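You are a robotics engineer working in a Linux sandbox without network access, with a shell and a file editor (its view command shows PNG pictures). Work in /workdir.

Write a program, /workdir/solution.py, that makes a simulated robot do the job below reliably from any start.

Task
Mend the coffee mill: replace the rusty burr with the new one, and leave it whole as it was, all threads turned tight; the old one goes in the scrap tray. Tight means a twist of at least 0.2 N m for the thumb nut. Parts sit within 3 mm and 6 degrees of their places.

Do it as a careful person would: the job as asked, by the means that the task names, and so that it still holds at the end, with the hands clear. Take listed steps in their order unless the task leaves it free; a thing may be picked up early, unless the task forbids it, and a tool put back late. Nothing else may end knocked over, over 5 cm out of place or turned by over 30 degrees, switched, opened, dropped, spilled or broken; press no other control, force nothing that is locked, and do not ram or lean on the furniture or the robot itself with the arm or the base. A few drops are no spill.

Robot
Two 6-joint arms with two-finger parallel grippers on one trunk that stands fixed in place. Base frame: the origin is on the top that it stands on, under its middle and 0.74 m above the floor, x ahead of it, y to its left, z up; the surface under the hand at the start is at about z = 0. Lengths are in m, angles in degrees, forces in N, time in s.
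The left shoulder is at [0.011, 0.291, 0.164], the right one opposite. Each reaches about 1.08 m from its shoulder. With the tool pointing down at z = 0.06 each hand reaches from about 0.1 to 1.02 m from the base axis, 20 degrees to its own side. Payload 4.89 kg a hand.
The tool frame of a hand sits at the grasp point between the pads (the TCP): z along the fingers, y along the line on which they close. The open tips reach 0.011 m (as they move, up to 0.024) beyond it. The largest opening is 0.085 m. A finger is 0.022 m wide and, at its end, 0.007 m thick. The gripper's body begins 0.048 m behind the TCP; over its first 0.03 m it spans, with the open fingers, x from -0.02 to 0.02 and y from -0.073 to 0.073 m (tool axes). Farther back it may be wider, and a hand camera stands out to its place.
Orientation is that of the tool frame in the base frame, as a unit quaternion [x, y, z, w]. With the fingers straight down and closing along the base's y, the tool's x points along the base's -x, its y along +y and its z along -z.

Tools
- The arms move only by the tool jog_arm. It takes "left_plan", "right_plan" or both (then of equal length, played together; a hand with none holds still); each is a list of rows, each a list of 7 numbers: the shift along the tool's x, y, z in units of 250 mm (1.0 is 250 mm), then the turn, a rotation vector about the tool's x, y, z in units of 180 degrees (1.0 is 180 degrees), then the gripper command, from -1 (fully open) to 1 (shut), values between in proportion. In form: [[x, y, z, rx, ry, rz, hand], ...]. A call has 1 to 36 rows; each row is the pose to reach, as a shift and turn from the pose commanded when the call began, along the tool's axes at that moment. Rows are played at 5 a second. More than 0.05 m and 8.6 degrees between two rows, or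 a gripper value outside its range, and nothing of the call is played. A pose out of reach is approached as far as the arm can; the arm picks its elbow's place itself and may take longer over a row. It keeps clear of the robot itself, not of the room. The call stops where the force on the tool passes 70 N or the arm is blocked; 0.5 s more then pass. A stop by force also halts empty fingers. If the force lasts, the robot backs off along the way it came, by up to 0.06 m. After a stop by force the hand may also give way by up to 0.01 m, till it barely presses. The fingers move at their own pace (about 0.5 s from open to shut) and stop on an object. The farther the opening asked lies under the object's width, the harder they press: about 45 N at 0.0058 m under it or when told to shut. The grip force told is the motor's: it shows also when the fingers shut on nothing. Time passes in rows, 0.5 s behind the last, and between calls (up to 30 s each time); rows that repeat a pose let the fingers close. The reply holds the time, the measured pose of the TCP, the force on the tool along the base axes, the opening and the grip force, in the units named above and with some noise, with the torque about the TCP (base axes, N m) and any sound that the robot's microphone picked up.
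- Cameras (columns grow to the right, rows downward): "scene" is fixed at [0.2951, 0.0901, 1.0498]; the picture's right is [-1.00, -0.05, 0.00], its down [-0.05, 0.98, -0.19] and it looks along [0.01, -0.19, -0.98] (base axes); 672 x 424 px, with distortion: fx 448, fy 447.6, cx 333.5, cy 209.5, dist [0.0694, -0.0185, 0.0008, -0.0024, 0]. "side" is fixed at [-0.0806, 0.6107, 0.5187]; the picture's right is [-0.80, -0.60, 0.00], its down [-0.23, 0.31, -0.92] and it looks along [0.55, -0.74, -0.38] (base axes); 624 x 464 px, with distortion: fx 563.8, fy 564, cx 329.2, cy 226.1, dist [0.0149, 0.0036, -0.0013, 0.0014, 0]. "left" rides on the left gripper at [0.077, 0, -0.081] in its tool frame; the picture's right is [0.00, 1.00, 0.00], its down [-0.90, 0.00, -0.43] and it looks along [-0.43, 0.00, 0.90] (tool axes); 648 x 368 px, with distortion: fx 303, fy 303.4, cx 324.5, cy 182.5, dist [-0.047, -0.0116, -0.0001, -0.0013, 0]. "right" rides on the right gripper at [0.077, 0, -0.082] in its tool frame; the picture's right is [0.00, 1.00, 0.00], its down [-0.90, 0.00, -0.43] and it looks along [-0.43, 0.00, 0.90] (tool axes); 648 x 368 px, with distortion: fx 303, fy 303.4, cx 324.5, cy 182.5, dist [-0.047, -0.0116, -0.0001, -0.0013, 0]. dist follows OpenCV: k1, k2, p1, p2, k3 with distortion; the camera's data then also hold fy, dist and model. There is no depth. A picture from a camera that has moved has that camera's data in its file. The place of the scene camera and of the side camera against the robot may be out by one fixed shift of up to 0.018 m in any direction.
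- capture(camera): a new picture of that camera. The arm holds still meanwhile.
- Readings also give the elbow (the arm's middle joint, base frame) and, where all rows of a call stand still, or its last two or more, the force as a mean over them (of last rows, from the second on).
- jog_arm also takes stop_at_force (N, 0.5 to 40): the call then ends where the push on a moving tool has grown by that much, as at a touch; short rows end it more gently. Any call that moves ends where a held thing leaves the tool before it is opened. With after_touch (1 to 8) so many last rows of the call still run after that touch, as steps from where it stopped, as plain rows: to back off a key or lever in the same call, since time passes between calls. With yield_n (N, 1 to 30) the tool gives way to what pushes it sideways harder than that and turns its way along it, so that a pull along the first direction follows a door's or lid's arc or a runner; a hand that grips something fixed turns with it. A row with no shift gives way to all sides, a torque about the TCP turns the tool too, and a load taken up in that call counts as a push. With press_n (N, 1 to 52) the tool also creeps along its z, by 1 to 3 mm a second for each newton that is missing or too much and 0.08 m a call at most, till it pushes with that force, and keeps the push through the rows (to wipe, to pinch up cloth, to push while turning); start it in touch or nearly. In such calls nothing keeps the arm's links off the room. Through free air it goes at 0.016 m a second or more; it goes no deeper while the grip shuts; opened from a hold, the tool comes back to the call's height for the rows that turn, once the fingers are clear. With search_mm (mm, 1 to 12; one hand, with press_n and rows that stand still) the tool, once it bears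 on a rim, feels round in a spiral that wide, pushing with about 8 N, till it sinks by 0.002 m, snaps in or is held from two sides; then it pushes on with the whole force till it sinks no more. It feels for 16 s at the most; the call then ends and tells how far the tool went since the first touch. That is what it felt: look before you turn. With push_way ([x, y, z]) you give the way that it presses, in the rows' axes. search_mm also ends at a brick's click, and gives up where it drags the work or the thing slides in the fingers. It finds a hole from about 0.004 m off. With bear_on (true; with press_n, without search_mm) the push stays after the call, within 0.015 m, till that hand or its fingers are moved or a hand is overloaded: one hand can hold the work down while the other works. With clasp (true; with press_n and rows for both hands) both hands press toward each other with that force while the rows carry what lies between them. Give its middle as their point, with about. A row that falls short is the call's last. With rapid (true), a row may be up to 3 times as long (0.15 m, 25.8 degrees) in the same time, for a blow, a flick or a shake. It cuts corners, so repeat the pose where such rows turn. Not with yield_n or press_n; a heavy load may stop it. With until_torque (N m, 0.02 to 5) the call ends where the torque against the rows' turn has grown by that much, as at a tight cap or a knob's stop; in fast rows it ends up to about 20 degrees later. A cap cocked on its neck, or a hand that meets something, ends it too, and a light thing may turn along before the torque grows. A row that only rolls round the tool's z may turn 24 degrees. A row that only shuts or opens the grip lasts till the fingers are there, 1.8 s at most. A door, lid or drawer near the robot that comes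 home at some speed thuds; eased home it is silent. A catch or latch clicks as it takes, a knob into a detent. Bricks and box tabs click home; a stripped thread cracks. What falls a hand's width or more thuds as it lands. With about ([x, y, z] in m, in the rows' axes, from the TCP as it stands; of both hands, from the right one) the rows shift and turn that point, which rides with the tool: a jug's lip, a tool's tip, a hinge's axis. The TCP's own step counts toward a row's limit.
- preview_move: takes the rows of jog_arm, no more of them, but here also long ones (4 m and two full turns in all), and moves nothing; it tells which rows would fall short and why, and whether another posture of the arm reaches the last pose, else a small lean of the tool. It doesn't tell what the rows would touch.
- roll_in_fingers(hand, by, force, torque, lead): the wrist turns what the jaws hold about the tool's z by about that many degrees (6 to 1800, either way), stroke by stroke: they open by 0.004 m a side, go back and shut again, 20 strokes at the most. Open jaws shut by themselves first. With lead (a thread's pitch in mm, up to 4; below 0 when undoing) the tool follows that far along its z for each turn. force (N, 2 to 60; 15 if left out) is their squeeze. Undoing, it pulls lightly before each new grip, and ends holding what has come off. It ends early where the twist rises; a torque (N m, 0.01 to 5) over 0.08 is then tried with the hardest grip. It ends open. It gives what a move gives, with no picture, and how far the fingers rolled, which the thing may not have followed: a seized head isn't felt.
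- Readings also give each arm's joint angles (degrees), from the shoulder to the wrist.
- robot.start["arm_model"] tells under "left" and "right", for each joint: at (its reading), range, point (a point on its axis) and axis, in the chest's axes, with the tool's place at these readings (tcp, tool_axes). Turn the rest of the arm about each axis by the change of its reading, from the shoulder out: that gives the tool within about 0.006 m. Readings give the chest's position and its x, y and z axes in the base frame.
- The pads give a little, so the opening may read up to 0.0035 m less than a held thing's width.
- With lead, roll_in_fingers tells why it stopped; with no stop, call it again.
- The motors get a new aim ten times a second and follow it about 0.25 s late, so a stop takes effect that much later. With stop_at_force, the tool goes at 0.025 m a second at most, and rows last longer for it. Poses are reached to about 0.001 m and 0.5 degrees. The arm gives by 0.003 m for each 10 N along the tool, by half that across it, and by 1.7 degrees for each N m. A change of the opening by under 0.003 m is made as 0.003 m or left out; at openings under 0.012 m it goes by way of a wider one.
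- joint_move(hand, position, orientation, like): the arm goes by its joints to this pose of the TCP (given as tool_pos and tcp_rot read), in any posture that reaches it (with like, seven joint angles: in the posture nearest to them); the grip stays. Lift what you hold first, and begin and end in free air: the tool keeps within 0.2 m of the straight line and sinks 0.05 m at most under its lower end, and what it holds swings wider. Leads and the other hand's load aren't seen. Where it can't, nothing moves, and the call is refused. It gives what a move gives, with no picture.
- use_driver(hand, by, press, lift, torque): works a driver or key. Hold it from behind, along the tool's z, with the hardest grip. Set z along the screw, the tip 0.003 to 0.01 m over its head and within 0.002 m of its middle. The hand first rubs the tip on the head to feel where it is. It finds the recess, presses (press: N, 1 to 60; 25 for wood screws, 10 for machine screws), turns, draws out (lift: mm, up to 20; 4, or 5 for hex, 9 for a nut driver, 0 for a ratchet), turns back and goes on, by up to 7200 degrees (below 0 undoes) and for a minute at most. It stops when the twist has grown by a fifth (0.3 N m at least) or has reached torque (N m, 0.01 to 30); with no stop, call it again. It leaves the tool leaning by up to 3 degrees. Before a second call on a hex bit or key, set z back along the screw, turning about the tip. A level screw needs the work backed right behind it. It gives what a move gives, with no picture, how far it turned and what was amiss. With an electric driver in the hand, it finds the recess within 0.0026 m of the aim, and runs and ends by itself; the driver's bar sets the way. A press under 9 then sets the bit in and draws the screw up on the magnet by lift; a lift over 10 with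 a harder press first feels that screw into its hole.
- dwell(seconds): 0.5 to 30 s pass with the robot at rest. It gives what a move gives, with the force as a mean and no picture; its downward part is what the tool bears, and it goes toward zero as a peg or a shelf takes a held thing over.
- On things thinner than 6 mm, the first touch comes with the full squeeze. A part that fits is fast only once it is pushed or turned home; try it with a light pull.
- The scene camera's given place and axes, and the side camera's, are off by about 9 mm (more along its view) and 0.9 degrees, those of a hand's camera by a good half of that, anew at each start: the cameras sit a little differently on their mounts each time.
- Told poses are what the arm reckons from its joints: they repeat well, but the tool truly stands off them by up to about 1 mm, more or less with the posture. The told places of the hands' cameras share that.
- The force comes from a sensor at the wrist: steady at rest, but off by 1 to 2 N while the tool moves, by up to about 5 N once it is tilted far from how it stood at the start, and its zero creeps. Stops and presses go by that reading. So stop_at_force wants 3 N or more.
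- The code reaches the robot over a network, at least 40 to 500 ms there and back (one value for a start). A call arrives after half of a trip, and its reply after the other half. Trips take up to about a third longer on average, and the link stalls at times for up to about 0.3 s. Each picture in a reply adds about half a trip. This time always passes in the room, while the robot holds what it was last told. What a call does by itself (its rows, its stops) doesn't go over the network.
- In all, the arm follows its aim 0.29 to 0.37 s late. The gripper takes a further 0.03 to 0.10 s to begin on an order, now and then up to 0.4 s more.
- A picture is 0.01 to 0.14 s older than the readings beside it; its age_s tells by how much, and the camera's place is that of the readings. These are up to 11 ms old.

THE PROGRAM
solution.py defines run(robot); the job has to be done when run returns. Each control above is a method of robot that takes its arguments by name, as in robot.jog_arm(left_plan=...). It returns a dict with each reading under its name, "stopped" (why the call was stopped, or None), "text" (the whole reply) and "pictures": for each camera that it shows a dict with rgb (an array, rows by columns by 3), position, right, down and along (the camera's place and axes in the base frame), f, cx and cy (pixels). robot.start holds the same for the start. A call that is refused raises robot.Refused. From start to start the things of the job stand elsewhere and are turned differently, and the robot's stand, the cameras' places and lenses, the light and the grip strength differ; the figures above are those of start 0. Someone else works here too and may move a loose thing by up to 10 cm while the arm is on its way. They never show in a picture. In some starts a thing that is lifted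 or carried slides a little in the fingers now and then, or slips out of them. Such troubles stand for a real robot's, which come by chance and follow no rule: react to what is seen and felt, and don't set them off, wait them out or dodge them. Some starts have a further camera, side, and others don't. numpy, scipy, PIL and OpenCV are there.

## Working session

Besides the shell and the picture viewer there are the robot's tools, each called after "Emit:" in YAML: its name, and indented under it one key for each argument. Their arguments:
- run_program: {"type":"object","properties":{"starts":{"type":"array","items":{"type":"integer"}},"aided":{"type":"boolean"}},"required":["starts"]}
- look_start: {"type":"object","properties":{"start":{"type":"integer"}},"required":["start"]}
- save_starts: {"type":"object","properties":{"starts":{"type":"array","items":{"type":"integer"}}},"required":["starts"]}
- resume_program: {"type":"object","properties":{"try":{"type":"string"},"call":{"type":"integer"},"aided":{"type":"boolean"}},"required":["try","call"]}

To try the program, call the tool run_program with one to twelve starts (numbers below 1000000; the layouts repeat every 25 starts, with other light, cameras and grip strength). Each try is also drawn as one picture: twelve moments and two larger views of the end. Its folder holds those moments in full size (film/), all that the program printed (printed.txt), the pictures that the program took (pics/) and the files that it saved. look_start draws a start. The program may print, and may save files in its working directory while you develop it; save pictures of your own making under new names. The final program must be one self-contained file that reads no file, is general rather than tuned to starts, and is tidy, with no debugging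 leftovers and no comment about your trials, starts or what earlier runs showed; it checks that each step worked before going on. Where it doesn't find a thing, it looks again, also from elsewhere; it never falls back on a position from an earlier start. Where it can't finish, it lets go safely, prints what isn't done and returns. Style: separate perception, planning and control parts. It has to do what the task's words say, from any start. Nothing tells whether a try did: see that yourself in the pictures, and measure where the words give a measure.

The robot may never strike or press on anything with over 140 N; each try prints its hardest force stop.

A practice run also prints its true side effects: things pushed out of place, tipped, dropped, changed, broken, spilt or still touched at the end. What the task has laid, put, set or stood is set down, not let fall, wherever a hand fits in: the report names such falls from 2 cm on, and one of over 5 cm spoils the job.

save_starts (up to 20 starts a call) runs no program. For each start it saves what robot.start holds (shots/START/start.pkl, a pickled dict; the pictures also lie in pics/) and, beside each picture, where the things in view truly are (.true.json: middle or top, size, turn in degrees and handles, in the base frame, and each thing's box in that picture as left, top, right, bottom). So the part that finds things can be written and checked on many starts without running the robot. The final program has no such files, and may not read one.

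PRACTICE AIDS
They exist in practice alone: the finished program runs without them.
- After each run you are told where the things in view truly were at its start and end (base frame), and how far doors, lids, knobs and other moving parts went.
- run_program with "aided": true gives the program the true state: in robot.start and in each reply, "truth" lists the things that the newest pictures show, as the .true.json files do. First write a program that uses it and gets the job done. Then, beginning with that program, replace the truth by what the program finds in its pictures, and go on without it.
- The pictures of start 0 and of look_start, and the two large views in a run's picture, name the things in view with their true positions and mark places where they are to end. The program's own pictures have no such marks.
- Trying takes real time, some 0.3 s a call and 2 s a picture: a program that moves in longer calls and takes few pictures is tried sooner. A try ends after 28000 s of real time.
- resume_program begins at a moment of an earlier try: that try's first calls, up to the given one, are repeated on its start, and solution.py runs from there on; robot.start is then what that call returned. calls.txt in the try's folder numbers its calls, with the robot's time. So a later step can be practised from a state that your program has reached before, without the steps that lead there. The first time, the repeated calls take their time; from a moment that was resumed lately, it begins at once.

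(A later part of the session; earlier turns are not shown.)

```bash
cd /workdir && cat src/b_perception.py
```

```text
# ======================================================================================
# Perception
# ======================================================================================

# The mix of red, green and blue that is higher on a material than beside it; zeros for
# a material whose look depends on what it mirrors.
CONTRAST = {"brass": (0.2, 1.0, -1.2), "red": (1.0, -1.6, 0.0), "wood": (0.0, -1.0, 0.0),
            "knob": (0.0, -1.0, 0.0), "black": (-1.0, 0.0, 0.0), "rust": (0.0, 0.0, 0.0),
            "steel": (0.0, 0.0, 0.0), "paper": (0.0, 0.0, 1.0), "hole": (0.0, 0.0, 0.0)}


def camera_pose(picture):
    axes = np.stack([picture["right"], picture["down"], picture["along"]], axis=1)
    return Pose(picture["position"], Rotation.from_matrix(axes).as_matrix())


def sample(image, pixels):
    """The image's values at pixels, an array of any shape that ends in (column, row)."""
    flat = pixels.reshape(-1, pixels.shape[-2], 2).astype(np.float32)
    values = cv2.remap(image, flat, None, cv2.INTER_LINEAR, borderMode=cv2.BORDER_CONSTANT)
    return values.reshape(pixels.shape[:-1] + image.shape[2:])


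class View:
    """A hand camera's picture, with its colours scaled so that the table reads (1, 1, 1)."""

    def __init__(self, picture, tool, mount, opening):
        self.picture, self.tool, self.mount = picture, tool, mount
        self.load = {}
        self.fingers = finger_model(opening)
        rgb = cv2.GaussianBlur(picture["rgb"].astype(np.float32), (0, 0), 0.9) + 1
        self.colour = rgb / self.table_colour(rgb)
        self.slopes = [cv2.Sobel(self.colour, -1, dx, 1 - dx, scale=0.125) for dx in (1, 0)]

    @staticmethod
    def table_colour(rgb):
        pixels = rgb[::4, ::4].reshape(-1, 3)
        r, g, b = pixels.T
        beige = (g > 0.78 * r) & (b > 0.52 * g) & (b < 0.94 * g) & (g > 55)
        return np.median(pixels[beige] if beige.sum() > 200 else pixels, axis=0)

    @property
    def camera(self):
        return self.tool @ self.mount

    def project(self, points, camera=None):
        """Pixels of points in the base frame; far off the picture for points behind the lens."""
        local = (camera or self.camera).inverse().apply(points)
        x, y = np.moveaxis(local[..., :2] / np.maximum(local[..., 2:], 1e-3), -1, 0)
        k1, k2, p1, p2, k3 = self.picture.get("dist", [0] * 5)
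        rr = np.minimum(x * x + y * y, 2.2)
        radial = 1 + rr * (k1 + rr * (k2 + rr * k3))
        cx, cy = np.clip(x, -2, 2), np.clip(y, -2, 2)
        u = x * radial + 2 * p1 * cx * cy + p2 * (rr + 2 * cx * cx)
        v = y * radial + 2 * p2 * cx * cy + p1 * (rr + 2 * cy * cy)
        f = self.picture["f"]
        return np.stack([f * u + self.picture["cx"],
                         self.picture.get("fy", f) * v + self.picture["cy"]], axis=-1)

    def frames(self, points, margin=3):
        pixels = self.project(points)
        rows, columns = self.colour.shape[:2]
        return np.all((pixels > margin) & (pixels < [columns - 1 - margin, rows - 1 - margin]), -1)

    def sees(self, points, scene, margin=0.002):
        """Which points are in the picture and hidden neither by the fingers nor by the scene."""
        seen = self.frames(points)
        for thing, pose in [(self.fingers, self.tool), *scene.items()]:
            back = pose.inverse()
            eye = back.apply(self.camera.p)
            for solid in thing.solids:
                seen[seen] = solid.entry(eye, back.apply(points[seen]), margin) > 1
        return seen

    def shades(self):
        """For each kind of colour, how well each pixel matches it, from 0 to 1."""
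        r, g, b = np.moveaxis(self.colour, -1, 0)
        red, blue = r / g, b / g
        return {"brass": ramp(blue, 0.68, 0.48) * ramp(red, 2.0, 1.7) * ramp(g, 0.12, 0.25),
                "wood": (ramp(red, 1.15, 1.35) * ramp(red, 2.7, 2.2) * ramp(g, 0.75, 0.55)
                         * ramp(blue, 0.3, 0.45) * ramp(r, 0.08, 0.16)),
                "red": ramp(red, 2.0, 2.6) * ramp(r, 0.2, 0.35) * ramp(blue, 0.7, 0.9),
                "rust": ramp(red, 1.4, 1.8) * ramp(blue, 0.95, 0.8) * ramp(r, 0.1, 0.2),
                "black": ramp(r, 0.45, 0.3) * ramp(r - g, 0.1, 0.05),
                "dark": ramp(g, 0.8, 0.3),
                "grey": ramp(b / r, 0.98, 1.12) * ramp(g, 0.2, 0.35),
                "table": (ramp(np.abs(red - 1.02), 0.25, 0.12) * ramp(b / r, 0.68, 0.8)
                          * ramp(b / r, 1.13, 1.03) * ramp(g, 0.3, 0.5))}

    def clear_pixels(self, scene):
        """A mask of the pixels that show neither the fingers nor a thing of the scene."""
        mask = np.ones(self.colour.shape[:2], np.float32)
        for thing, pose in [(self.fingers, self.tool), *scene.items()]:
            for solid in thing.solids:
                points = pose.apply(np.vstack([solid.corners, solid.points]))
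                points = points[self.camera.inverse().apply(points)[:, 2] > 0.02]
                if len(points) > 2:
                    hull = cv2.convexHull(self.project(points).astype(np.int32))
                    cv2.fillConvexPoly(mask, hull, 0)
        return mask

    def edge_strength(self, pixels, normals, contrast):
        """How strongly the picture changes across each edge point, at several places for each."""
        dx, dy = (sample(slope, pixels) for slope in self.slopes)
        nx, ny = normals[:, None, :1], normals[:, None, 1:]
        across, along = dx * nx + dy * ny, dx * ny - dy * nx
        mix = contrast[:, None, :]
        known = contrast.any(axis=1)[:, None]
        rise = np.where(known, -np.sum(across * mix, -1), 0.7 * np.linalg.norm(across, axis=-1))
        skew = np.where(known, np.sum(along * mix, -1), 0.7 * np.linalg.norm(along, axis=-1))
        return np.maximum(rise, 0) ** 3 / (rise ** 2 + 4 * skew ** 2 + 1e-9)


class Outline:
    """The edge points of one thing that a view should show, given the scene around it."""

    def __init__(self, view, thing, scene):
        self.view, self.thing = view, thing
        pose = scene[thing]
        eye = pose.inverse().apply(view.camera.p)
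        groups = [(solid.material, False, *solid.outline(eye)) for solid in thing.solids]
        for material, radius, z in thing.marks:
            ring = circle(radius, z + 1e-4, 32)
            groups.append((material, True, ring, unit(np.cross(UP, ring))))
        materials, is_mark = (np.array([g[k] for g in groups for _ in g[2]]) for k in (0, 1))
        points, tangents = (np.vstack([g[k] for g in groups]) for k in (2, 3))
        outward = unit(np.cross(points - eye, tangents)) * ~is_mark[:, None]
        beside = pose.apply(points + 0.0007 * outward)
        keep = view.sees(beside, {})
        for other, other_pose in scene.items():
            back = other_pose.inverse()
            for solid in other.solids:
                depth = solid.entry(back.apply(view.camera.p), back.apply(beside[keep]), 0.0)
                alike = (materials[keep] == solid.material) & ~is_mark[keep]
                keep[keep] = np.where(alike, np.isinf(depth), depth > 0.995)
        self.points, self.tangents = points[keep], tangents[keep]
        self.contrast = np.array([CONTRAST[m] for m in materials[keep]]).reshape(-1, 3)

    def trace(self, pose, camera=None):
        """The points' pixels and the outward normals there."""
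        pixels = self.view.project(pose.apply(self.points), camera)
        ahead = self.view.project(pose.apply(self.points + 1e-4 * self.tangents), camera)
        return pixels, unit(ahead - pixels) @ [[0, 1], [-1, 0]]

    def match(self, pose, reach):
        """The picture's edges within reach pixels: their pixels, normals and sureness (0 to 1)."""
        pixels, normals = self.trace(pose)
        steps = np.arange(-reach - 1, reach + 1.1, 0.5)
        strength = self.view.edge_strength(pixels[:, None] + steps[:, None] * normals[:, None],
                                           normals, self.contrast)
        before, here, after = strength[:, :-2], strength[:, 1:-1], strength[:, 2:]
        peaks = here * (here >= before) * (here >= after)
        best = np.argmax(peaks * np.exp(-0.5 * (steps[1:-1] / reach) ** 2), axis=1)
        a, b, c, peak = (v[np.arange(len(best)), best] for v in (before, here, after, peaks))
        offset = steps[best + 1] + np.clip(0.25 * (c - a) / (2 * b - a - c + 1e-9), -0.25, 0.25)
        return pixels + offset[:, None] * normals, normals, ramp(peak, 0.008, 0.04)

    def agreement(self, pose, shifts):
        """For each shift of the pose, how many points lie on an edge of the picture."""
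        if not len(self.points):
            return np.zeros(len(shifts))
        pixels = self.view.project(pose.apply(self.points)[:, None] + shifts)
        strength = self.view.edge_strength(pixels, self.trace(pose)[1], self.contrast)
        return np.tanh(strength / 0.06).sum(axis=0)


@dataclass
class Fit:
    values: np.ndarray
    poses: dict
    found: dict         # per thing, the number of edge points that lie on an edge of the picture
    expected: dict      # per thing, the number of edge points in view

    def support(self, *things):
        things = things or self.poses
        return sum(self.found[t] for t in things) / max(sum(self.expected[t] for t in things), 25)


def fit_edges(views, arrange, spread, scene=None, reach=5.0, remount=None):
    """Adjust some values until the outlines of the things lie on the edges of the pictures.

    arrange(values) gives the things' poses and remount(values), if given, the camera's place
    on the tool. The values begin at 0, and spread says how far from that each may well be.
    """
    spread = np.array(spread, float)
    values = np.zeros(len(spread))

    def misses(trial):
        poses, mount = arrange(trial), remount(trial) if remount else None
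        return np.concatenate([[]] + [
            np.sum((o.view.project(poses[o.thing].apply(o.points), mount and o.view.tool @ mount)
                    - edges) * normals, axis=1) for o, (edges, normals, _) in zip(outlines, matches)])

    for stage, radius in enumerate(np.geomspace(reach, 1.5, 6)):
        poses = arrange(values)
        if stage % 3 == 0:
            outlines = [Outline(view, thing, {**(scene or {}), **poses})
                        for view in views for thing in poses]
            outlines = [o for o in outlines if len(o.points)]
        matches = [o.match(poses[o.thing], radius) for o in outlines]
        sure = np.concatenate([[]] + [m[2] for m in matches])
        miss = misses(values)
        slopes = np.stack([(misses(values + 0.01 * step) - miss) / 0.01
                           for step in np.diag(spread)], axis=1)
        change = np.zeros(len(spread))
        for _ in range(3):
            weights = 0.3 * sure / (1 + ((miss + slopes @ change) / (0.4 * radius)) ** 2)
            change = np.linalg.solve(slopes.T * weights @ slopes + np.eye(len(spread)),
                                     -slopes.T @ (weights * miss) - values / spread)
        values = values + change * spread
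        for view in views if remount else ():
            view.mount = remount(values)
    hits = sure * (np.abs(misses(values)) < 1.3)
    poses = arrange(values)
    found, expected = dict.fromkeys(poses, 0.0), dict.fromkeys(poses, 0)
    for o, part in zip(outlines, np.split(hits, np.cumsum([len(o.points) for o in outlines]))):
        found[o.thing] += part.sum()
        expected[o.thing] += len(part)
    return Fit(values, poses, found, expected)


def moved(poses, x, y, z=0.0, yaw=0.0):
    """The poses after one shift and one turn about the first of them."""
    first = next(iter(poses.values())).p
    move = standing(first[0] + x, first[1] + y, yaw, z) @ standing(-first[0], -first[1])
    return {thing: move @ pose for thing, pose in poses.items()}


def rank_guesses(views, guesses, scene, reach):
    """Shift each guess (poses of things) by up to reach to where it fits best; the best first."""
    place = next(iter(guesses[0].values()))
    step = min(np.linalg.norm(v.camera.p - place.p) / v.picture["f"] for v in views) * 1.6
    steps = np.arange(-np.ceil(reach / step), np.ceil(reach / step) + 1) * step
    shifts = np.array([(x, y, 0) for x in steps for y in steps])
    options = []
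    for poses in guesses:
        outlines = [Outline(v, thing, {**scene, **poses}) for v in views for thing in poses]
        scores = sum(o.agreement(poses[o.thing], shifts) for o in outlines)
        count = sum(len(o.points) for o in outlines)
        options.append((scores.max() / (count + 20), moved(poses, *shifts[scores.argmax()])))
    return [poses for _, poses in sorted(options, key=lambda option: -option[0])]


def settle(views, poses, scene, reach=0.008, yaws=(0.0,), heights=(0.0,)):
    """Fit things that stand together, from a guess that is good to within reach.

    yaws and heights are the changes of the guess's turn and height to try.
    """
    guesses = [moved(poses, 0, 0, z, yaw) for z in heights for yaw in yaws]
    guess = rank_guesses(views, guesses, scene, reach)[0]
    spread = (0.005, 0.005, 0.005 if len(heights) > 1 else 1e-6,
              1e-3 if next(iter(poses)).is_round else 5.0)
    return fit_edges(views, lambda values: moved(guess, *values), spread, scene)


def band(inner, outer, z):
    return np.vstack([circle(radius, z, 48) for radius in np.linspace(inner, outer, 5)])


def strips(x, ys, z):
    return np.vstack([np.linspace((x, s * ys[0], z), (x, s * ys[1], z), 40) for s in (-1, 1)])


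# What each thing looks like from above: (shade, whether it is wanted there, level points).
PATTERNS = {
    BOX: [("wood", True, band(0.047, 0.058, 0.084)), ("table", False, band(0.0, 0.058, 0.084)),
          ("grey", False, band(0.02, 0.058, 0.084)), ("wood", False, band(0.10, 0.11, 0.05))],
    COVER: [("brass", True, band(0.02, 0.04, 0.011)), ("brass", False, band(0.052, 0.06, 0.009))],
    HOPPER: [("black", True, band(0.024, 0.04, 0.05)), ("black", False, band(0.055, 0.065, 0.04))],
    CRANK: [("wood", True, band(0.0, 0.009, 0.028) + (KNOB_X, 0, 0)),
            ("wood", False, band(0.022, 0.028, 0.025) + (KNOB_X, 0, 0)),
            ("grey", True, np.linspace((-0.01, 0, 0.006), (0.06, 0, 0.006), 30)),
            ("dark", True, band(0.0, 0.002, 0.014))],
    NUT: [("brass", True, band(0.0, 0.011, 0.012)), ("brass", False, band(0.022, 0.028, 0.012))],
    NEW_BURR: [("dark", True, band(0.0, 0.002, 0.028)), ("grey", True, band(0.006, 0.009, 0.028)),
               ("grey", False, band(0.018, 0.03, 0.015)), ("table", True, band(0.028, 0.04, 0.01))],
    OLD_BURR: [("rust", True, band(0.007, 0.014, 0.02)), ("rust", False, band(0.027, 0.033, 0.012))],
    TRAY: [("red", True, band(0.0, 0.05, 0.02)), ("red", False, band(0.09, 0.1, 0.02))],
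    LEAFLET: [("grey", True, strips(-0.092, (0, 0.205), 0.008)),
              ("table", False, strips(-0.063, (0.14, 0.205), 0.06)),
              ("table", True, strips(-0.112, (0, 0.205), 0.0)),
              ("grey", False, strips(-0.080, (0.22, 0.26), 0.03))],
}

# What a part looks like however it lies: a patch of one shade round a point of it, with
# a radius that the patch fills and one that it does not reach.
PATCHES = {NUT: ("brass", (0, 0, 0.010), 0.009, 0.021),
           CRANK: ("wood", (KNOB_X, 0, 0.022), 0.009, 0.024),
           COVER: ("brass", (0, 0, 0.012), 0.025, 0.054),
           HOPPER: ("black", (0, 0, 0.032), 0.032, 0.058),
           OLD_BURR: ("rust", (0, 0, 0.015), 0.012, 0.026),
           NEW_BURR: ("grey", (0, 0, 0.019), 0.008, 0.025)}


class TableMap:
    """Views laid over a grid on the table, to look for a thing by its pattern of colours."""

    def __init__(self, views, scene, cell):
        self.cell = cell
        self.grid = np.stack(np.meshgrid(np.arange(-0.1, 0.9, cell), np.arange(-0.7, 0.7, cell),
                                         [0.0]), axis=-1)[:, :, 0]
        self.views = [(view, view.shades(), view.clear_pixels(scene)) for view in views]

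    def layer(self, shade, z):
        """At height z over each cell: the sum of a shade over the views, and their number."""
        return sum(sample(np.dstack([shades[shade] * clear, clear]), view.project(self.grid + z * UP))
                   for view, shades, clear in self.views)

    def mean_over(self, layer, points):
        cells = np.round(points[:, :2] / self.cell).astype(int)
        half = np.abs(cells).max(axis=0)
        kernel = np.zeros(2 * half[::-1] + 1, np.float32)
        np.add.at(kernel, tuple((cells + half).T[::-1]), 1 / len(cells))
        return np.moveaxis(cv2.filter2D(layer, -1, kernel, borderType=cv2.BORDER_CONSTANT), -1, 0)

    def candidates(self, pattern, yaws, count=4):
        """The best places for a pattern, each as its score and a pose."""
        layers = [self.layer(shade, points[0, 2]) for shade, _, points in pattern]
        best, best_yaw = np.zeros((2, *self.grid.shape[:2]))
        for yaw in yaws:
            score = 1.0
            for layer, (_, wanted, points) in zip(layers, pattern):
                total, seen = self.mean_over(layer, points @ turn(z=yaw).T)
                share = (total + (0.0 if wanted else 0.05)) / (seen + 0.1)
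                score = score * np.clip(share if wanted else 1 - share, 0, 1)
            best_yaw[score > best] = yaw
            best = np.maximum(best, score)
        peaks = np.argwhere((best > 0.06) & (best == ndimage.maximum_filter(best, 15)))
        peaks = sorted(map(tuple, peaks), key=lambda cell: -best[cell])[:count]
        return [(best[cell], standing(*self.grid[cell][:2], best_yaw[cell])) for cell in peaks]


def search(views, group, scene):
    """Look anywhere on the table for things that stand together; give their fit, or None.

    group holds their poses relative to the first one, and scene what else is known.
    """
    first = next(iter(group))
    pattern = list(PATTERNS[first])
    if first is BOX and COVER in group:
        pattern += [(shade, wanted, points + COVER.seat * UP)
                    for shade, wanted, points in PATTERNS[COVER]]
    coarse = {CRANK: range(0, 360, 6), LEAFLET: range(-60, 61, 3)}.get(first, (0,))
    fine = {BOX: range(-45, 45, 9), TRAY: range(-90, 90, 10)}.get(first, (0,))
    cell = 0.002 if first in (NEW_BURR, OLD_BURR, NUT, CRANK) else 0.005
    masks = {thing: pose for thing, pose in scene.items() if thing is not TRAY}
    best, best_merit = None, 0.0
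    for score, pose in TableMap(views, masks, cell).candidates(pattern, coarse):
        if score > best_merit:
            poses = {thing: pose @ place for thing, place in group.items()}
            fit = settle(views, poses, scene, 3 * cell, fine)
            if fit.support() > 0.3 and score * fit.support() > best_merit:
                best, best_merit = fit, score * fit.support()
    return best


def fit_fallen(views, thing, scene, place, reach):
    """Fit a part that lies any way up within reach of a place on a level surface."""
    middle = Pose(PATCHES[thing][1])
    if thing.is_round:
        turns = [turn(z=yaw) @ turn(y=tilt) for tilt in np.linspace(0, 180, 9)
                 for yaw in (range(0, 360, 20) if 0 < tilt < 180 else (0,))]
    else:
        turns = [turn(z=yaw) @ turn(x=roll) for roll in (0, -95, 95) for yaw in range(0, 360, 5)]
    guesses = [{thing: place @ thing.resting(R, middle.p)} for R in turns]

    def refine(pose):
        def arrange(v):
            return {thing: (pose @ middle @ Pose(R=turn(*v[3:])) @ middle.inverse()).shifted(v[:3])}
        spread = (0.005, 0.005, 0.005, 10, 10, 1e-3 if thing.is_round else 5)
        return fit_edges(views, arrange, spread, scene, 6.0)

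    def merit(fit):
        afloat = fit.poses[thing].apply(thing.corners)[:, 2].min() - place.p[2]
        return fit.support() - 10 * abs(afloat)

    best = max((refine(guess[thing]) for guess in rank_guesses(views, guesses, scene, reach)[:8]),
               key=merit)
    return refine(best.poses[thing])


class Observer:
    """Keeps the poses of the things up to date from the views it is given."""

    SURE, FAIR, LIKELY = 0.7, 0.58, 0.45

    def __init__(self):
        self.world = {}
        self.stack = list(STACK)

    def company(self, thing):
        """The things that go wherever this one goes, the one that bears them first."""
        return [BOX, *self.stack] if thing is BOX or thing in self.stack else [thing]

    def around(self, views, things):
        return {t: pose for t, pose in {**self.world, **views[-1].load}.items() if t not in things}

    def find(self, views, thing, least=LIKELY):
        """Look for an upright thing where it was, then anywhere; tell whether it was found."""
        company = self.company(thing)
        lead = company[0]
        before = {t: self.world.get(t, Pose(t.seat * UP * (t is not lead))) for t in company}
        rigid = {t: pose for t, pose in before.items() if t is lead or t is not CRANK}
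        fit = settle(views, rigid, self.around(views, rigid)) if lead in self.world else None
        if not fit or fit.support() < self.SURE:
            group = {t: before[lead].inverse() @ pose for t, pose in rigid.items()}
            other = search(views, group, self.around(views, company))
            if other and (not fit or other.support() > fit.support() + 0.15):
                fit = other
        if not fit or fit.support() < least:
            return False
        yaw = wrap(fit.poses[lead].yaw - before[lead].yaw, lead.symmetry)
        self.world.update(moved(before, *(fit.poses[lead].p - before[lead].p), yaw))
        return thing is not CRANK or lead is CRANK or self.find_crank_on_shaft(views)

    def refresh(self, view, but=()):
        """Follow whatever else stands in plain view."""
        for thing, pose in list(self.world.items()):
            if thing not in but and thing not in self.stack and pose.tilt < 1:
                top = pose.apply(thing.corners * [1, 1, 0] + thing.corners.mean(axis=0) * UP)
                if view.sees(top, self.around([view], [TRAY, *self.company(thing)])).mean() > 0.8:
                    self.find([view], thing, self.FAIR)

    def find_fallen(self, views, thing):
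        """Look for a part that lies any way up on the table or the box; tell whether it was found."""
        shade, _, inner, outer = PATCHES[thing]
        scene = self.around(views, [thing, TRAY])
        pattern = [(shade, True, band(0, inner, 0.7 * outer)),
                   (shade, False, band(outer, outer + 0.008, 0.7 * outer))]
        patches = TableMap(views, scene, 0.003).candidates(pattern, (0,), 3)
        places = [(place, 0.5 * outer) for score, place in patches if score > 0.15]
        if all(view.frames(self.world[BOX].raised(BOX_TOP).p, 60) for view in views):
            places.append((self.world[BOX].raised(BOX_TOP + 0.004), 0.06))
        for place, reach in places:
            fit = fit_fallen(views, thing, scene, place, reach)
            if fit.support() > self.FAIR:
                pose = fit.poses[thing]
                stands = pose.tilt < 8 and pose.p[2] < 0.0025
                self.world[thing] = standing(*pose.p[:2], pose.yaw) if stands else pose
                return True
        return False

    def find_on_shaft(self, views, thing):
        """Tell whether a dropped part has fallen on to the shaft, and note it there."""
        if not self.find(views, BOX):
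            return False
        seated = self.world[BOX].raised(thing.seat + THREAD_LENGTH * (thing is NUT))
        if thing is CRANK:
            found = self.find_crank_on_shaft(views, 0.5)
        else:
            fit = settle(views, {thing: seated}, self.around(views, [thing]), 0.002)
            found = fit.support() > self.LIKELY and gap(fit.poses[thing], seated) < 0.003
            if found:
                self.world[thing] = seated
        if found:
            self.stack.append(thing)
        return found

    def find_crank_on_shaft(self, views, least=0.35):
        """Measure which way the crank points; without the nut it droops on the shaft."""
        droop = 0.0 if NUT in self.stack else CRANK_DROOP
        seated = self.world[BOX] @ Pose((CRANK.seat + 0.0002 * droop) * UP, turn(y=droop))
        fit = settle(views, {CRANK: seated}, self.around(views, [CRANK]), 0.003, range(0, 360, 4))
        knob = fit.poses[CRANK].apply([KNOB_X, 0, 0]) - seated.p
        yaw = np.degrees(np.arctan2(knob[1], knob[0])) - seated.yaw
        if fit.support() > least:
            self.world.update(moved({CRANK: seated}, 0, 0, 0, yaw))
        return fit.support() > least

    def sight_mill(self, view):
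        """The mill as a camera sees it whose place on the tool is not known well; or None."""
        body = {t: self.world[t] for t in (BOX, HOPPER, COVER, NUT)}
        fit = settle([view], body, {}, 0.025, heights=np.linspace(-0.016, 0.016, 5))
        return fit.poses[BOX] if fit.support() > 0.5 else None

    def calibrate(self, views, sightings):
        """The camera's true place on the tool, from views of the whole mill; or None."""
        mount = views[0].mount
        rows = [np.hstack([np.eye(3)[:, :2], -view.camera.R]) for view in views]
        rows.append(np.hstack([np.zeros((3, 2)), 0.1 * np.eye(3)]))
        x, y, *shift = np.linalg.lstsq(np.vstack(rows), np.ravel([a.p for a in sightings] + [0 * UP]),
                                       rcond=None)[0]
        mill = {t: standing(x, y, sightings[-1].yaw, t.seat) for t in (BOX, *self.stack)}
        self.world.update(mill)
        for view in views:
            view.mount = mount @ Pose(shift)
        if not self.find_crank_on_shaft(views[:2]):
            return None

        def arrange(values):
            crank = moved({CRANK: self.world[CRANK]}, 0, 0, 0, values[3])
            return moved({**mill, **crank}, values[0], values[1], 0, values[2])

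        fit = fit_edges(views, arrange, [0.005, 0.005, 3, 3, 0.005, 0.005, 0.005, 0.4, 0.4, 0.4],
                        remount=lambda values: mount @ Pose(shift + values[4:7], turn(*values[7:])))
        self.world.update(fit.poses)
        return views[0].mount if fit.support(BOX, COVER) > 0.75 else None

    def find_load(self, view):
        """The pose of the held part in the tool's frame, or None if it does not show well."""
        (thing, pose), = view.load.items()
        hold, pads = view.tool.inverse() @ pose, Pose(0.017 * UP)
        sag = 4.0 if thing in (CRANK, COVER, HOPPER) else 0.7

        def fit_from(x, z):
            def arrange(v):
                slip = Pose(v[:3] + (x, 0, z), turn(*v[3:]))
                return {thing: view.tool @ pads @ slip @ pads.inverse() @ hold}
            return fit_edges([view], arrange, (0.002, 0.0005, 0.001, 0.5, sag, 1), self.world, 8.0)

        fit = fit_from(0, 0)
        if fit.support() < self.FAIR:
            starts = itertools.product((-0.004, 0, 0.004), (0, 0.004))
            fit = max((fit_from(*start) for start in starts), key=Fit.support)
        return view.tool.inverse() @ fit.poses[thing] if fit.support() > self.FAIR else None
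```

```bash
cd /workdir && cat src/c_planning.py
```

```text
# ======================================================================================
# Planning
# ======================================================================================

def ball_row(a, b, radius, count):
    """Balls (x, y, z, radius) along the line from a to b; a and b may be rows of points."""
    a, b = np.asarray(a, float)[..., None, :], np.asarray(b, float)[..., None, :]
    centres = a + (b - a) * np.linspace(0, 1, count)[:, None]
    return np.concatenate([centres, np.full(centres.shape[:-1] + (1,), radius)], axis=-1)


MAST = np.vstack([ball_row((0, 0, 0.02), (0, 0, 0.08), 0.055, 3),
                  ball_row((0.05, 0, 0.11), (-0.12, 0, 0.11), 0.035, 6),
                  ball_row((0, 0, 0.11), (-0.165, 0, 0.77), 0.03, 20),
                  ball_row((-0.11, -0.06, 0.89), (-0.11, 0.06, 0.89), 0.07, 3)])


def gripper_balls(opening):
    """Balls in the tool's frame that cover the gripper and its camera, but for the fingers."""
    balls = [(0, 0, -0.072, 0.026), (0, 0, -0.110, 0.042), (0, 0, -0.145, 0.042),
             (0.085, 0, -0.095, 0.032), (0.06, 0, -0.13, 0.025)]
    for s in (-1, 1):
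        balls += [(0, s * (opening / 2 + 0.020), tip_reach(opening) - 0.052, 0.018),
                  (0, s * 0.028, -0.070, 0.024), (0, s * 0.055, -0.068, 0.020)]
    return np.array(balls)


def finger_balls(opening):
    finger = [(x, 0.004, back, 0.0048) for x in (-0.007, 0.007) for back in (0.004, 0.013)]
    return np.array([(x, s * (opening / 2 + y), tip_reach(opening) - back, radius) for s in (-1, 1)
                     for x, y, back, radius in finger + [(0, 0.007, 0.028, 0.013)]])


class Kinematics:
    """One arm in its elbow-up posture: joint angles and link places for poses of the tool."""

    UPPER_ARM, FOREARM, WRIST_LINK, HAND = 0.425, 0.392, 0.100, 0.242
    SHOULDER_OFFSET, WRIST_OFFSET = 0.138, 0.134

    def __init__(self, start, side):
        model = start["arm_model"][side]
        self.base = np.array(start["chest position"]) + model["point"][0]
        self.inward = 1.0 if side == "right" else -1.0
        self.limits = np.delete(np.array(model["range"]), 2, axis=0)

    def solve(self, poses):
        """Joint angles (nan where out of reach) and balls that cover the links, per pose."""
        p, R = np.array([a.p for a in poses]), np.array([a.R for a in poses])
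        x, z = R[:, :, 0], R[:, :, 2]
        wrist = p - self.HAND * z
        d = wrist - self.base
        with np.errstate(invalid="ignore"):
            heading = (np.arctan2(d[:, 1], d[:, 0])
                       - np.arcsin(self.inward * self.WRIST_OFFSET / np.hypot(d[:, 0], d[:, 1])))
            ahead = np.stack([np.cos(heading), np.sin(heading), 0 * heading], 1)
            left = np.cross(UP, ahead)
            link = unit(np.cross(z, left))
            knuckle = wrist - self.WRIST_LINK * link
            out, high = np.sum((knuckle - self.base) * ahead, 1), knuckle[:, 2] - self.base[2]
            bend = np.arccos((out ** 2 + high ** 2 - self.UPPER_ARM ** 2 - self.FOREARM ** 2)
                             / (2 * self.UPPER_ARM * self.FOREARM))
            bend[np.sum(d * ahead, 1) < 0.09] = np.nan
            flex = np.arccos(self.inward * np.sum(z * left, 1))
        lift = np.arctan2(out, high) - np.arctan2(self.FOREARM * np.sin(bend),
                                                  self.UPPER_ARM + self.FOREARM * np.cos(bend))
        dip = np.arctan2(-link[:, 2], np.sum(link * ahead, 1))
        roll = self.inward * np.arctan2(np.sum(np.cross(x, link) * z, 1), -np.sum(x * link, 1))
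        joints = np.degrees(np.stack([self.inward * heading, lift, bend, lift + bend - dip,
                                      flex, roll], 1))
        side = self.inward * left
        base = self.base + 0 * side
        elbow = base + self.UPPER_ARM * (np.sin(lift)[:, None] * ahead + np.cos(lift)[:, None] * UP)
        offset = self.SHOULDER_OFFSET * side
        cuff = knuckle - self.WRIST_OFFSET * side
        balls = np.concatenate([
            ball_row(base * [1, 1, 0], base, 0.072, 4),
            ball_row(base, base + offset, 0.068, 4),
            ball_row(base + offset, elbow + offset, 0.055, 10),
            ball_row(elbow + offset, elbow, 0.068, 4),
            ball_row(elbow, cuff, 0.046, 10),
            ball_row(cuff - 0.015 * side, knuckle, 0.046, 4),
            ball_row(knuckle - 0.02 * link, wrist, 0.046, 4),
            ball_row(wrist - 0.02 * z, wrist + 0.07 * z, 0.046, 3)], axis=1)
        return joints, balls

    def slack(self, joints):
        """Degrees left to the nearest joint limit or to a stretched elbow or wrist."""
        low, high = self.limits.T.copy()
        low[2], low[4], high[4] = 20.0, 15.0, 165.0
        return np.nan_to_num(np.minimum(joints - low, high - joints).min(axis=1), nan=-1.0)

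    def fold(self, pose):
        """The way from an upright pose to one over the base, with the shoulder off the work."""
        heading, roll = self.inward * self.solve([pose])[0][0, [0, 5]]
        now = np.array([*(turn(z=-heading) @ (pose.p - self.base)), heading, roll])
        end = np.array([0.14, self.inward * self.WRIST_OFFSET, 0.46, self.inward * 72.0, 0.0])
        count = int(np.ceil(np.linalg.norm((end - now) / [0.035, 0.035, 0.035, 5.0, 4.0]))) + 2
        return [Pose(self.base + turn(z=s[3]) @ s[:3], tool_axes(s[3] - s[4]))
                for s in np.linspace(now, end, count + 1)[1:]]


def split_axes(R):
    """The tool's yaw and the lean (a rotation vector about its own x and y) that remains."""
    yaw = Pose(R=R @ FINGERS_DOWN).yaw
    return yaw, rotation_vector(tool_axes(yaw).T @ R)


def line(start, goal, step=0.04, winding=0):
    """Poses from just after start to goal; winding adds whole turns about the vertical."""
    (yaw0, lean0), (yaw1, lean1) = split_axes(start.R), split_axes(goal.R)
    swing = wrap(yaw1 - yaw0) + 360.0 * winding
    angle = np.hypot(swing, np.linalg.norm(lean1 - lean0))
    count = max(1, int(np.ceil(max(np.linalg.norm(goal.p - start.p) / step, angle / 7.5))))
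    return [Pose(start.p + s * (goal.p - start.p),
                 tool_axes(yaw0 + s * swing) @ turn(*(lean0 + s * (lean1 - lean0))))
            for s in np.arange(1, count + 1) / count]


@dataclass(eq=False)
class Grip:
    """A way to hold a part: the tool's pose in the part's frame, and the fingers' openings."""
    tool: Pose
    width: float
    opening: float
    rest: Pose = field(default_factory=Pose)    # how the part lies when it is set down


def pinches(height, width, opening, leans=range(-75, 76, 10), yaws=range(0, 360, 15), frame=Pose()):
    """Grips across the z axis of a frame on the part, with pads that come down to height."""
    grips = []
    for yaw, lean in itertools.product(yaws, leans):
        R = tool_axes(yaw, lean)
        pad = R @ [0, 0, tip_reach(width) - 0.005]
        below_pad = PAD_HALF_WIDTH * abs(R[2, 0]) + 0.005 * abs(R[2, 2])
        grips.append(Grip(frame @ Pose(UP * (height + below_pad) - pad, R), width, opening))
    return grips


def corner_grips(height, width, opening, radii=(0.0,), leans=(41.0,)):
    """Leaning grips with the pads' lower corners; they keep the hand's body away from the shaft."""
    grips = []
    for yaw, radius, lean in itertools.product(range(0, 360, 15), radii, leans):
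        R = tool_axes(yaw, lean)
        corner = R @ [-np.sign(lean) * PAD_HALF_WIDTH, radius, tip_reach(width)]
        grips.append(Grip(Pose(UP * height - corner, R), width, opening))
    return grips


def drum_grips(width, height):
    """Three kinds of grip on a short cylinder: from its top, from its foot, and by its ends."""
    return [pinches(0.002, width, width + 0.02),
            pinches(0.002 - height, width, width + 0.02, frame=UPSIDE_DOWN),
            pinches(-0.007, height, height + 0.02, range(0, 360, 15), (0, 180),
                    Pose(UP * height / 2, turn(x=90)))]


UPSIDE_DOWN = Pose(R=turn(y=180))
KNOB = Pose((KNOB_X, 0, 0))
RIM = (-0.0405, 0.0405)

# The proper grips, with which a part comes off the shaft and goes on to it.
GRIPS = {NUT: pinches(0.002, 0.027, 0.046, (0,)),
         CRANK: pinches(0.002, 0.026, 0.046, (0,), (0, 180)),
         COVER: pinches(0.0205, 0.024, 0.044, (0,)),
         HOPPER: corner_grips(0.0388, 0.0053, 0.015, RIM),
         OLD_BURR: corner_grips(0.0015, 0.0365, 0.042),
         NEW_BURR: corner_grips(0.0015, 0.0365, 0.042)}
KNOB_GRIPS = pinches(0.017, 0.027, 0.05, (0,), frame=KNOB)
# Kinds of grip for a part that has fallen over or stands where no proper grip reaches it.
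MAKESHIFT_GRIPS = {
    NUT: drum_grips(0.027, 0.022),
    CRANK: [pinches(0.002, 0.026, 0.046, range(-30, 31, 15), (0, 180)),
            pinches(0.014, 0.026, 0.046, yaws=(60, 90, 120, 240, 270, 300), frame=KNOB)],
    COVER: [pinches(0.0205, 0.024, 0.044, range(-30, 31, 15)),
            pinches(-0.0065, 0.074, MAX_OPENING, frame=UPSIDE_DOWN)],
    HOPPER: [corner_grips(0.0388, 0.0053, 0.015, RIM, (-41, -28, 28, 41)),
             pinches(-0.025, 0.057, 0.08, frame=UPSIDE_DOWN)],
    OLD_BURR: drum_grips(0.0365, 0.028),
    NEW_BURR: drum_grips(0.0365, 0.028)}


def ways_to_rest(thing, pose, grip):
    """How a part may be set down from a grip: its axes, and how much is gained by that."""
    ways = [(pose.R, 0.03), (np.eye(3), 1.0)]
    if pose.tilt > 120:
        halfway = 30.0 if thing is COVER else 90.0
        ways += [(turn(*(s * halfway * grip.tool.R[:, 1])), 0.5) for s in (-1, 1)]
    for R, gain in ways:
        camera_up, _, fingers_up = np.degrees(np.arcsin(np.clip((R @ grip.tool.R)[2], -1, 1)))
        yield R, gain * ramp(fingers_up, -5, -50) * ramp(camera_up, -50, -10)


class Planner:
    """Chooses poses and routes that keep an arm and its load clear of everything known."""

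    GOOD, LEAST = 0.025, 0.004
    HOVER = 0.06

    def __init__(self, start, world, hands):
        self.world, self.hands = world, hands
        self.arms = {hand.side: Kinematics(start, hand.side) for hand in hands}
        self.bad_spots = []

    def body(self, side, poses, opening):
        """Per pose: the joint angles and the balls of the links, the gripper and the fingers."""
        p, R = np.array([a.p for a in poses]), np.array([a.R for a in poses])

        def placed(balls):
            result = np.repeat(balls[None], len(poses), axis=0)
            result[..., :3] = balls[:, :3] @ R.transpose(0, 2, 1) + p[:, None]
            return result

        return (*self.arms[side].solve(poses), placed(gripper_balls(opening)),
                placed(finger_balls(opening)))

    def robot_balls(self, hand):
        """The mast and the other arm."""
        other = next(h for h in self.hands if h is not hand)
        parts = self.body(other.side, [other.pose], other.opening)[1:]
        balls = np.vstack([MAST] + [part[0] for part in parts])
        return balls[np.isfinite(balls).all(axis=1)]

    def distance(self, balls, ignore=()):
        """The distance of each ball from the nearest thing."""
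        nearest = np.full(balls.shape[:-1], 0.2)
        for thing, pose in self.world.items():
            if thing in ignore:
                continue
            local = pose.inverse().apply(balls[..., :3])
            near = np.all((local > thing.corners.min(0) - 0.15)
                          & (local < thing.corners.max(0) + 0.15), axis=-1)
            for solid in thing.solids:
                away = solid.distance(local[near]) - balls[near][:, 3]
                nearest[near] = np.minimum(nearest[near], away)
        return nearest

    def far_limit(self):
        """How far ahead the room is known to be free: the leaflet stands before the wall."""
        if LEAFLET not in self.world:
            return np.inf
        return self.world[LEAFLET].apply(LEAFLET.corners)[:, 0].max() + 0.03

    def check(self, hand, poses, opening, touching=()):
        """Clearance and joint angles at each pose.

        Naming things in touching means close work: the hand and its load may come up to
        those things and to the table, and the fingers need little room elsewhere.
        """
        def apart(a, b):
            between = np.linalg.norm(a[:, :, None, :3] - b[:, None, :, :3], axis=-1)
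            return (between - a[:, :, None, 3] - b[:, None, :, 3]).min(axis=(1, 2))

        def over_table(balls):
            return (balls[..., 2] - balls[..., 3]).min(axis=1)

        joints, links, gripper, tips = self.body(hand.side, poses, opening)
        moving = np.concatenate([links[:, 5:], gripper], axis=1)
        if hand.load:
            points = np.array([(pose @ hand.hold).apply(hand.load.corners[::3]) for pose in poses])
            tips = np.concatenate([tips, np.insert(points, 3, 0.001, axis=-1)], axis=1)
        robot = self.robot_balls(hand)[None]
        rooms = [self.distance(links[:, 5:]).min(axis=1),
                 self.distance(gripper, touching).min(axis=1),
                 self.distance(tips, touching).min(axis=1) * (4 if touching else 1),
                 np.sign(over_table(tips) + 0.0015) if touching else over_table(tips),
                 over_table(moving),
                 apart(np.concatenate([moving, tips[:, ::5]], axis=1), robot) - 0.008,
                 apart(moving[:, 31:], links[:, :18]) - 0.008,
                 apart(gripper, links[:, 22:33]),
                 (self.far_limit() - moving[..., 0] - moving[..., 3]).min(axis=1)]
        room = np.nan_to_num(np.min(rooms, axis=0), nan=-1.0)
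        return np.where(self.arms[hand.side].slack(joints) > 1.0, room, -1.0), joints

    def rate(self, hand, poses, opening, touching=(), lift=0.0):
        """How well each pose can be taken and left straight upward: 1 at best, 0 if not at all."""
        room, slack = np.full(len(poses), np.inf), np.full(len(poses), np.inf)
        for height in np.linspace(0, lift, 1 + int(np.ceil(lift / 0.061))):
            there, joints = self.check(hand, [a.raised(height) for a in poses], opening, touching)
            room = np.minimum(room, there)
            slack = np.minimum(slack, self.arms[hand.side].slack(joints))
        return ramp(room, self.LEAST, 0.035) * ramp(slack, 0, 25)

    def choose(self, hand, poses, merits, opening):
        """The index of the best pose that has a clear way to it, and that way."""
        joints = self.arms[hand.side].solve([hand.pose, *poses])[0]
        travel = np.nan_to_num(np.abs(joints[1:] - joints[0])).max(axis=1)
        merits = merits * (1 - travel / 800)
        for _ in range(10):
            best = int(np.argmax(merits))
            if merits[best] <= 0:
                break
            path = self.route(hand, poses[best], opening)
            if path:
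                return best, path
            alike = np.nan_to_num(np.abs(joints[1:] - joints[best + 1])).max(axis=1) < 25
            merits = merits * np.where(alike, 0.3, 1.0)
            merits[best] = 0
        raise NoWay(f"the {hand.side} arm has no clear way")

    def route(self, hand, goal, opening):
        """A clear way to goal, straight if that will do, else over the things; or None."""
        start, best, best_room = hand.pose, None, -1.0
        ends = self.check(hand, [start, goal], opening)[0]
        heights = [max(start.p[2], goal.p[2])]
        heights += [z for z in (0.27, 0.33, 0.41) if z > heights[0] + 0.02]
        ways = [(0.0, None)] + list(itertools.product((0.0, 0.08, 0.18), heights))
        outward = unit(((start.p + goal.p) / 2 - self.arms[hand.side].base) * [1, 1, 0] + [0.2, 0, 0])
        for (bow, height), winding in itertools.product(ways, (0, 1, -1)):
            path = self.way(start, goal, height, bow * outward, winding)
            joints = self.arms[hand.side].solve([start] + path)[0]
            if not np.all(np.abs(np.diff(joints, axis=0)) < 60):
                continue
            room = self.check(hand, path, opening)[0]
            for end, end_room in zip((start, goal), ends):
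                near = [np.linalg.norm(a.p - end.p) < 0.06 or gap(a, end) < 0.01 for a in path]
                if -0.01 < end_room < self.GOOD:
                    room[near & (room >= end_room - 0.001)] = self.GOOD
            if room.min() >= self.GOOD:
                return path
            if room.min() > best_room:
                best, best_room = path, room.min()
        return best if best_room >= self.LEAST else None

    @staticmethod
    def way(start, goal, height, bow, winding):
        """Up to a height, across on a line that bows out in its middle, and down."""
        if height is None:
            return line(start, goal, winding=winding)
        a, b = start.raised(height - start.p[2]), goal.raised(height - goal.p[2])
        across = line(a, b, 0.025 if bow.any() else 0.04, winding)
        across = [pose.shifted(bow * np.sin(np.pi * (i + 1) / len(across)))
                  for i, pose in enumerate(across)]
        stations = [start, a] + across + [goal]
        return [pose for u, v in zip(stations, stations[1:]) for pose in line(u, v, 0.041)
                if not (np.allclose(u.p, v.p) and np.allclose(u.R, v.R))] or [goal]

    def free_spots(self, hand, thing):
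        """Poses on the table for a part, best first: roomy, near the mill and within easy reach."""
        feet = [pose.apply(t.corners)[:, :2] for t, pose in self.world.items()]
        feet += [arm.base[None, :2] for arm in self.arms.values()]
        table = cv2.convexHull(np.vstack(feet).astype(np.float32))
        mill, base = self.world[BOX], self.arms[hand.side].base
        yaws = (0,) if thing.is_round else range(0, 360, 45)
        spots = [standing(x, y, yaw) for x in np.arange(0.14, 0.57, 0.03)
                 for y in np.arange(-0.36, 0.37, 0.03) for yaw in yaws
                 if cv2.pointPolygonTest(table, (x, y), True) > 0
                 and all(gap(standing(x, y), bad) > 0.1 for bad in self.bad_spots)]

        def room_at(points, ignore):
            return self.distance(np.insert(points, 3, 0.0, axis=-1), ignore).min(axis=1)

        points = np.array([spot.apply(thing.corners[::5]) for spot in spots])
        room = room_at(points, [thing])
        on_mill = [t for t, pose in self.world.items() if gap(pose, mill) < 0.01]
        tracks = np.array([np.linspace(mill.p, spot.p, 8) for spot in spots])
        reach = np.array([np.linalg.norm((spot.p - base)[:2]) for spot in spots])
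        cost = (np.array([gap(spot, mill) for spot in spots]) + 6 * np.maximum(0.06 - room, 0)
                + 0.1 * ramp(room_at(tracks, [thing, *on_mill]), 0.05, 0.0)
                + 4 * np.maximum(np.abs(reach - 0.48) - 0.12, 0)
                + 2 * np.maximum(0.16 - points[..., 0].min(axis=1), 0))
        if NEW_BURR in self.world and NEW_BURR not in (thing, *on_mill):
            cost += [3 * max(0.2 - gap(spot, self.world[NEW_BURR]), 0) for spot in spots]
        return [spots[i] for i in np.argsort(cost) if room[i] > 0.02]

    def parking(self, hand, thing, grip):
        """Poses in which a part can be set down from a grip, and their merits."""
        spots = self.free_spots(hand, thing)[:30 if thing.is_round else 200]
        if not spots:
            raise NoWay(f"there is no room for the {thing.name}")
        turns = range(0, 360, 20) if thing.is_round else (-grip.rest.yaw,)
        places = [spot @ standing(0, 0, yaw) @ grip.rest for spot in spots for yaw in turns]
        poses = [place @ grip.tool for place in places]
        liking = np.linspace(1.0, 0.7, len(spots))
        if grip not in GRIPS[thing]:
            liking *= [0.05 + self.rate_grips(hand, thing, spot).max() for spot in spots]
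        merits = self.rate(hand, poses, grip.opening, [thing], self.HOVER)
        return places, merits * np.repeat(liking, len(turns))

    def rate_grips(self, hand, thing, pose, grips=None):
        """How well each grip, by default each proper one, lifts a part clear from this pose."""
        grips = grips or GRIPS[thing]
        on_shaft = gap(pose, self.world[BOX]) < 0.005
        lift = max(SHAFT_TOP + 0.022 - pose.p[2], 0.05) if on_shaft else self.HOVER
        touching = [thing] + [t for t, place in self.world.items()
                              if gap(place, pose) < (0.06 if t is TRAY else 0.005)]
        return self.rate(hand, [pose @ g.tool for g in grips], grips[0].opening, touching, lift)

    def makeshift_grip(self, hand, thing):
        """The grip that best brings a part toward standing within easy reach; or None."""
        pose, options = self.world[thing], []
        for grips in MAKESHIFT_GRIPS[thing]:
            grips = [grip for grip in grips if (pose.R @ grip.tool.R)[2, 2] < -0.2]
            for grip, merit in zip(grips, self.rate_grips(hand, thing, pose, grips) if grips else ()):
                merit *= 1 - abs((pose.R @ grip.tool.R)[2, 1])
                options += [(merit * gain, grip, R) for R, gain in ways_to_rest(thing, pose, grip)
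                            if merit * gain > 0]
        options.sort(key=lambda option: -option[0])
        for _, grip, R in options[:6] + options[6::max(1, len(options) // 10)]:
            grip = replace(grip, rest=thing.resting(R))
            hover = pose @ grip.tool @ Pose(-self.HOVER * UP)
            if self.route(hand, hover, grip.opening) and self.parking(hand, thing, grip)[1].any():
                return grip
        return None

    def viewpoints(self, hand, point, heights, eyes, sought):
        """Poses whose camera has a clear view of a point from beside the eyes, and their merits."""
        poses = []
        for height, yaw in itertools.product(heights, range(0, 360, 20)):
            R = turn(z=yaw) @ hand.pose.R if hand.load else tool_axes(yaw)
            camera = Pose(height * UP, R) @ hand.mount
            aim = camera.p + camera.R[:, 2] * (point[2] - camera.p[2]) / camera.R[2, 2]
            poses.append(Pose(height * UP + point - aim, R))
        places = np.array([(pose @ hand.mount).p for pose in poses])
        merits = self.rate(hand, poses, hand.opening if hand.load else MAX_OPENING)
        merits *= ramp(places[:, 2], 0.7, 0.2)
        for eye in eyes:
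            merits *= ramp(np.linalg.norm(unit(places - point) - unit(eye - point), axis=1), 0, 0.65)
        for thing, pose in self.world.items():
            back = pose.inverse()
            for solid in thing.solids if thing not in sought else ():
                entry = solid.entry(back.apply(point + 0.03 * UP), back.apply(places), 0.0)
                merits *= np.where(entry > 1, 1.0, 0.3)
        return poses, merits
```

```bash
cd /workdir && cat src/d_control.py
```

```text
# ======================================================================================
# Control
# ======================================================================================

def grip_command(opening):
    return float(np.clip(1 - 2 * opening / MAX_OPENING, -1, 1))


class Hand:
    """One arm with its gripper and camera. It keeps track of the pose last commanded."""

    ROLL_STEP = 23.6

    def __init__(self, robot, side):
        self.robot, self.side = robot, side
        self.reading = robot.start
        self.pose = self.measured
        self.asked = self.opening
        self.load = None
        self.grip = None
        self.hold = None
        self.dropped = None
        picture = robot.start["pictures"].get(side) or self.picture()
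        self.told_mount = self.mount = self.pose.inverse() @ camera_pose(picture)

    @property
    def measured(self):
        return Pose(self.reading[f"{self.side}_tool_pos"],
                    Rotation.from_quat(self.reading[f"{self.side}_tcp_rot"]).as_matrix())

    @property
    def opening(self):
        return float(np.clip(self.reading[f"{self.side}_gripper_width"], 0, MAX_OPENING))

    @property
    def force(self):
        return np.array(self.reading[f"{self.side}_wrist_force"], float)

    @property
    def twist(self):
        return float(self.reading[f"{self.side}_ft_torque"][2])

    @property
    def wrist_roll(self):
        """The last joint's angle, growing as the downward tool turns anticlockwise from above."""
        angle = self.reading[f"{self.side}_joint angles"][-1]
        return angle if self.side == "left" else -angle

    def picture(self):
        return self.robot.capture(camera=self.side)["pictures"][self.side]

    def look(self):
        picture = self.picture()
        tool = camera_pose(picture) @ self.told_mount.inverse()
        view = View(picture, tool, self.mount, self.opening)
        if self.load:
            view.load = {self.load: tool @ self.hold}
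        return view

    def jog(self, rows, **options):
        """Play rows of (shift, rotation vector, opening); tell whether the call was stopped."""
        plan = [[float(v) for v in (*np.divide(shift, 0.25), *np.divide(angles, 180.0),
                                    grip_command(opening))] for shift, angles, opening in rows]
        self.reading = self.robot.jog_arm(**{f"{self.side}_plan": plan}, **options)
        shift, angles, self.asked = rows[-1]
        aim, now = self.pose @ Pose(shift, turn(*angles)), self.measured
        miss = aim.inverse() @ now
        miss_angles = rotation_vector(miss.R)
        stopped = bool(self.reading["stopped"])
        if (stopped or "press_n" in options or "out of reach" in self.reading["text"]
                or np.linalg.norm(miss.p) > 0.012 or np.linalg.norm(miss_angles) > 5):
            self.pose = now
        elif len(rows) > 2 and plan[-1] == plan[-3] and np.linalg.norm(shift) > 0.004:
            self.pose = aim @ Pose(0.4 * miss.p, turn(*(0.4 * miss_angles)))
        else:
            self.pose = aim
        if self.load and self.opening < 0.5 * self.grip.width:
            self.dropped, self.load = self.load, None
            raise Setback(f"the {self.dropped.name} slipped from the fingers")
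        return stopped

    def follow(self, poses, opening=None, rest=2, **options):
        """Go through the poses and rest on the last; tell whether the move was stopped."""
        opening = self.asked if opening is None else opening
        poses = list(poses) + [poses[-1]] * rest
        while poses:
            rows, origin = [], self.pose.inverse()
            while poses and len(rows) < 36:
                step = origin @ poses[0]
                angles = rotation_vector(step.R)
                if rows and np.linalg.norm(angles) > 170:
                    break
                rows.append((step.p, angles, opening))
                goal = poses.pop(0)
            if self.jog(rows, **options) or np.linalg.norm(goal.p - self.pose.p) > 0.004:
                return True
        return False

    def slide(self, goal, step=0.02, force=None, rest=0):
        """Go straight to goal, or until the push grows by force; tell whether it was stopped."""
        options = {"stop_at_force": force} if force else {}
        return self.follow(line(self.pose, goal, step), rest=rest, **options)

    def set_opening(self, opening):
        self.jog([((0, 0, 0), (0, 0, 0), opening)])

    def stand_still(self):
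        self.jog([((0, 0, 0), (0, 0, 0), self.asked)] * 2)

    def roll(self, angle, opening, place=None, step=ROLL_STEP, **options):
        """Set the fingers, then roll about the tool's z while the TCP goes to place."""
        count = max(1, int(np.ceil(abs(angle) / step)))
        shift = np.zeros(3) if place is None else self.pose.inverse().apply(place)
        first = 0 if opening != self.asked else 1
        return self.jog([(shift * k / count, (0, 0, angle * k / count), opening)
                         for k in range(first, count + 1)], **options)

    def feel_for_hole(self):
        """Spiral about with a light downward push until the load sinks."""
        way = [float(v) for v in self.pose.R.T @ -UP]
        self.jog([((0, 0, 0), (0, 0, 0), self.asked)] * 3, press_n=4, search_mm=4, push_way=way)
```

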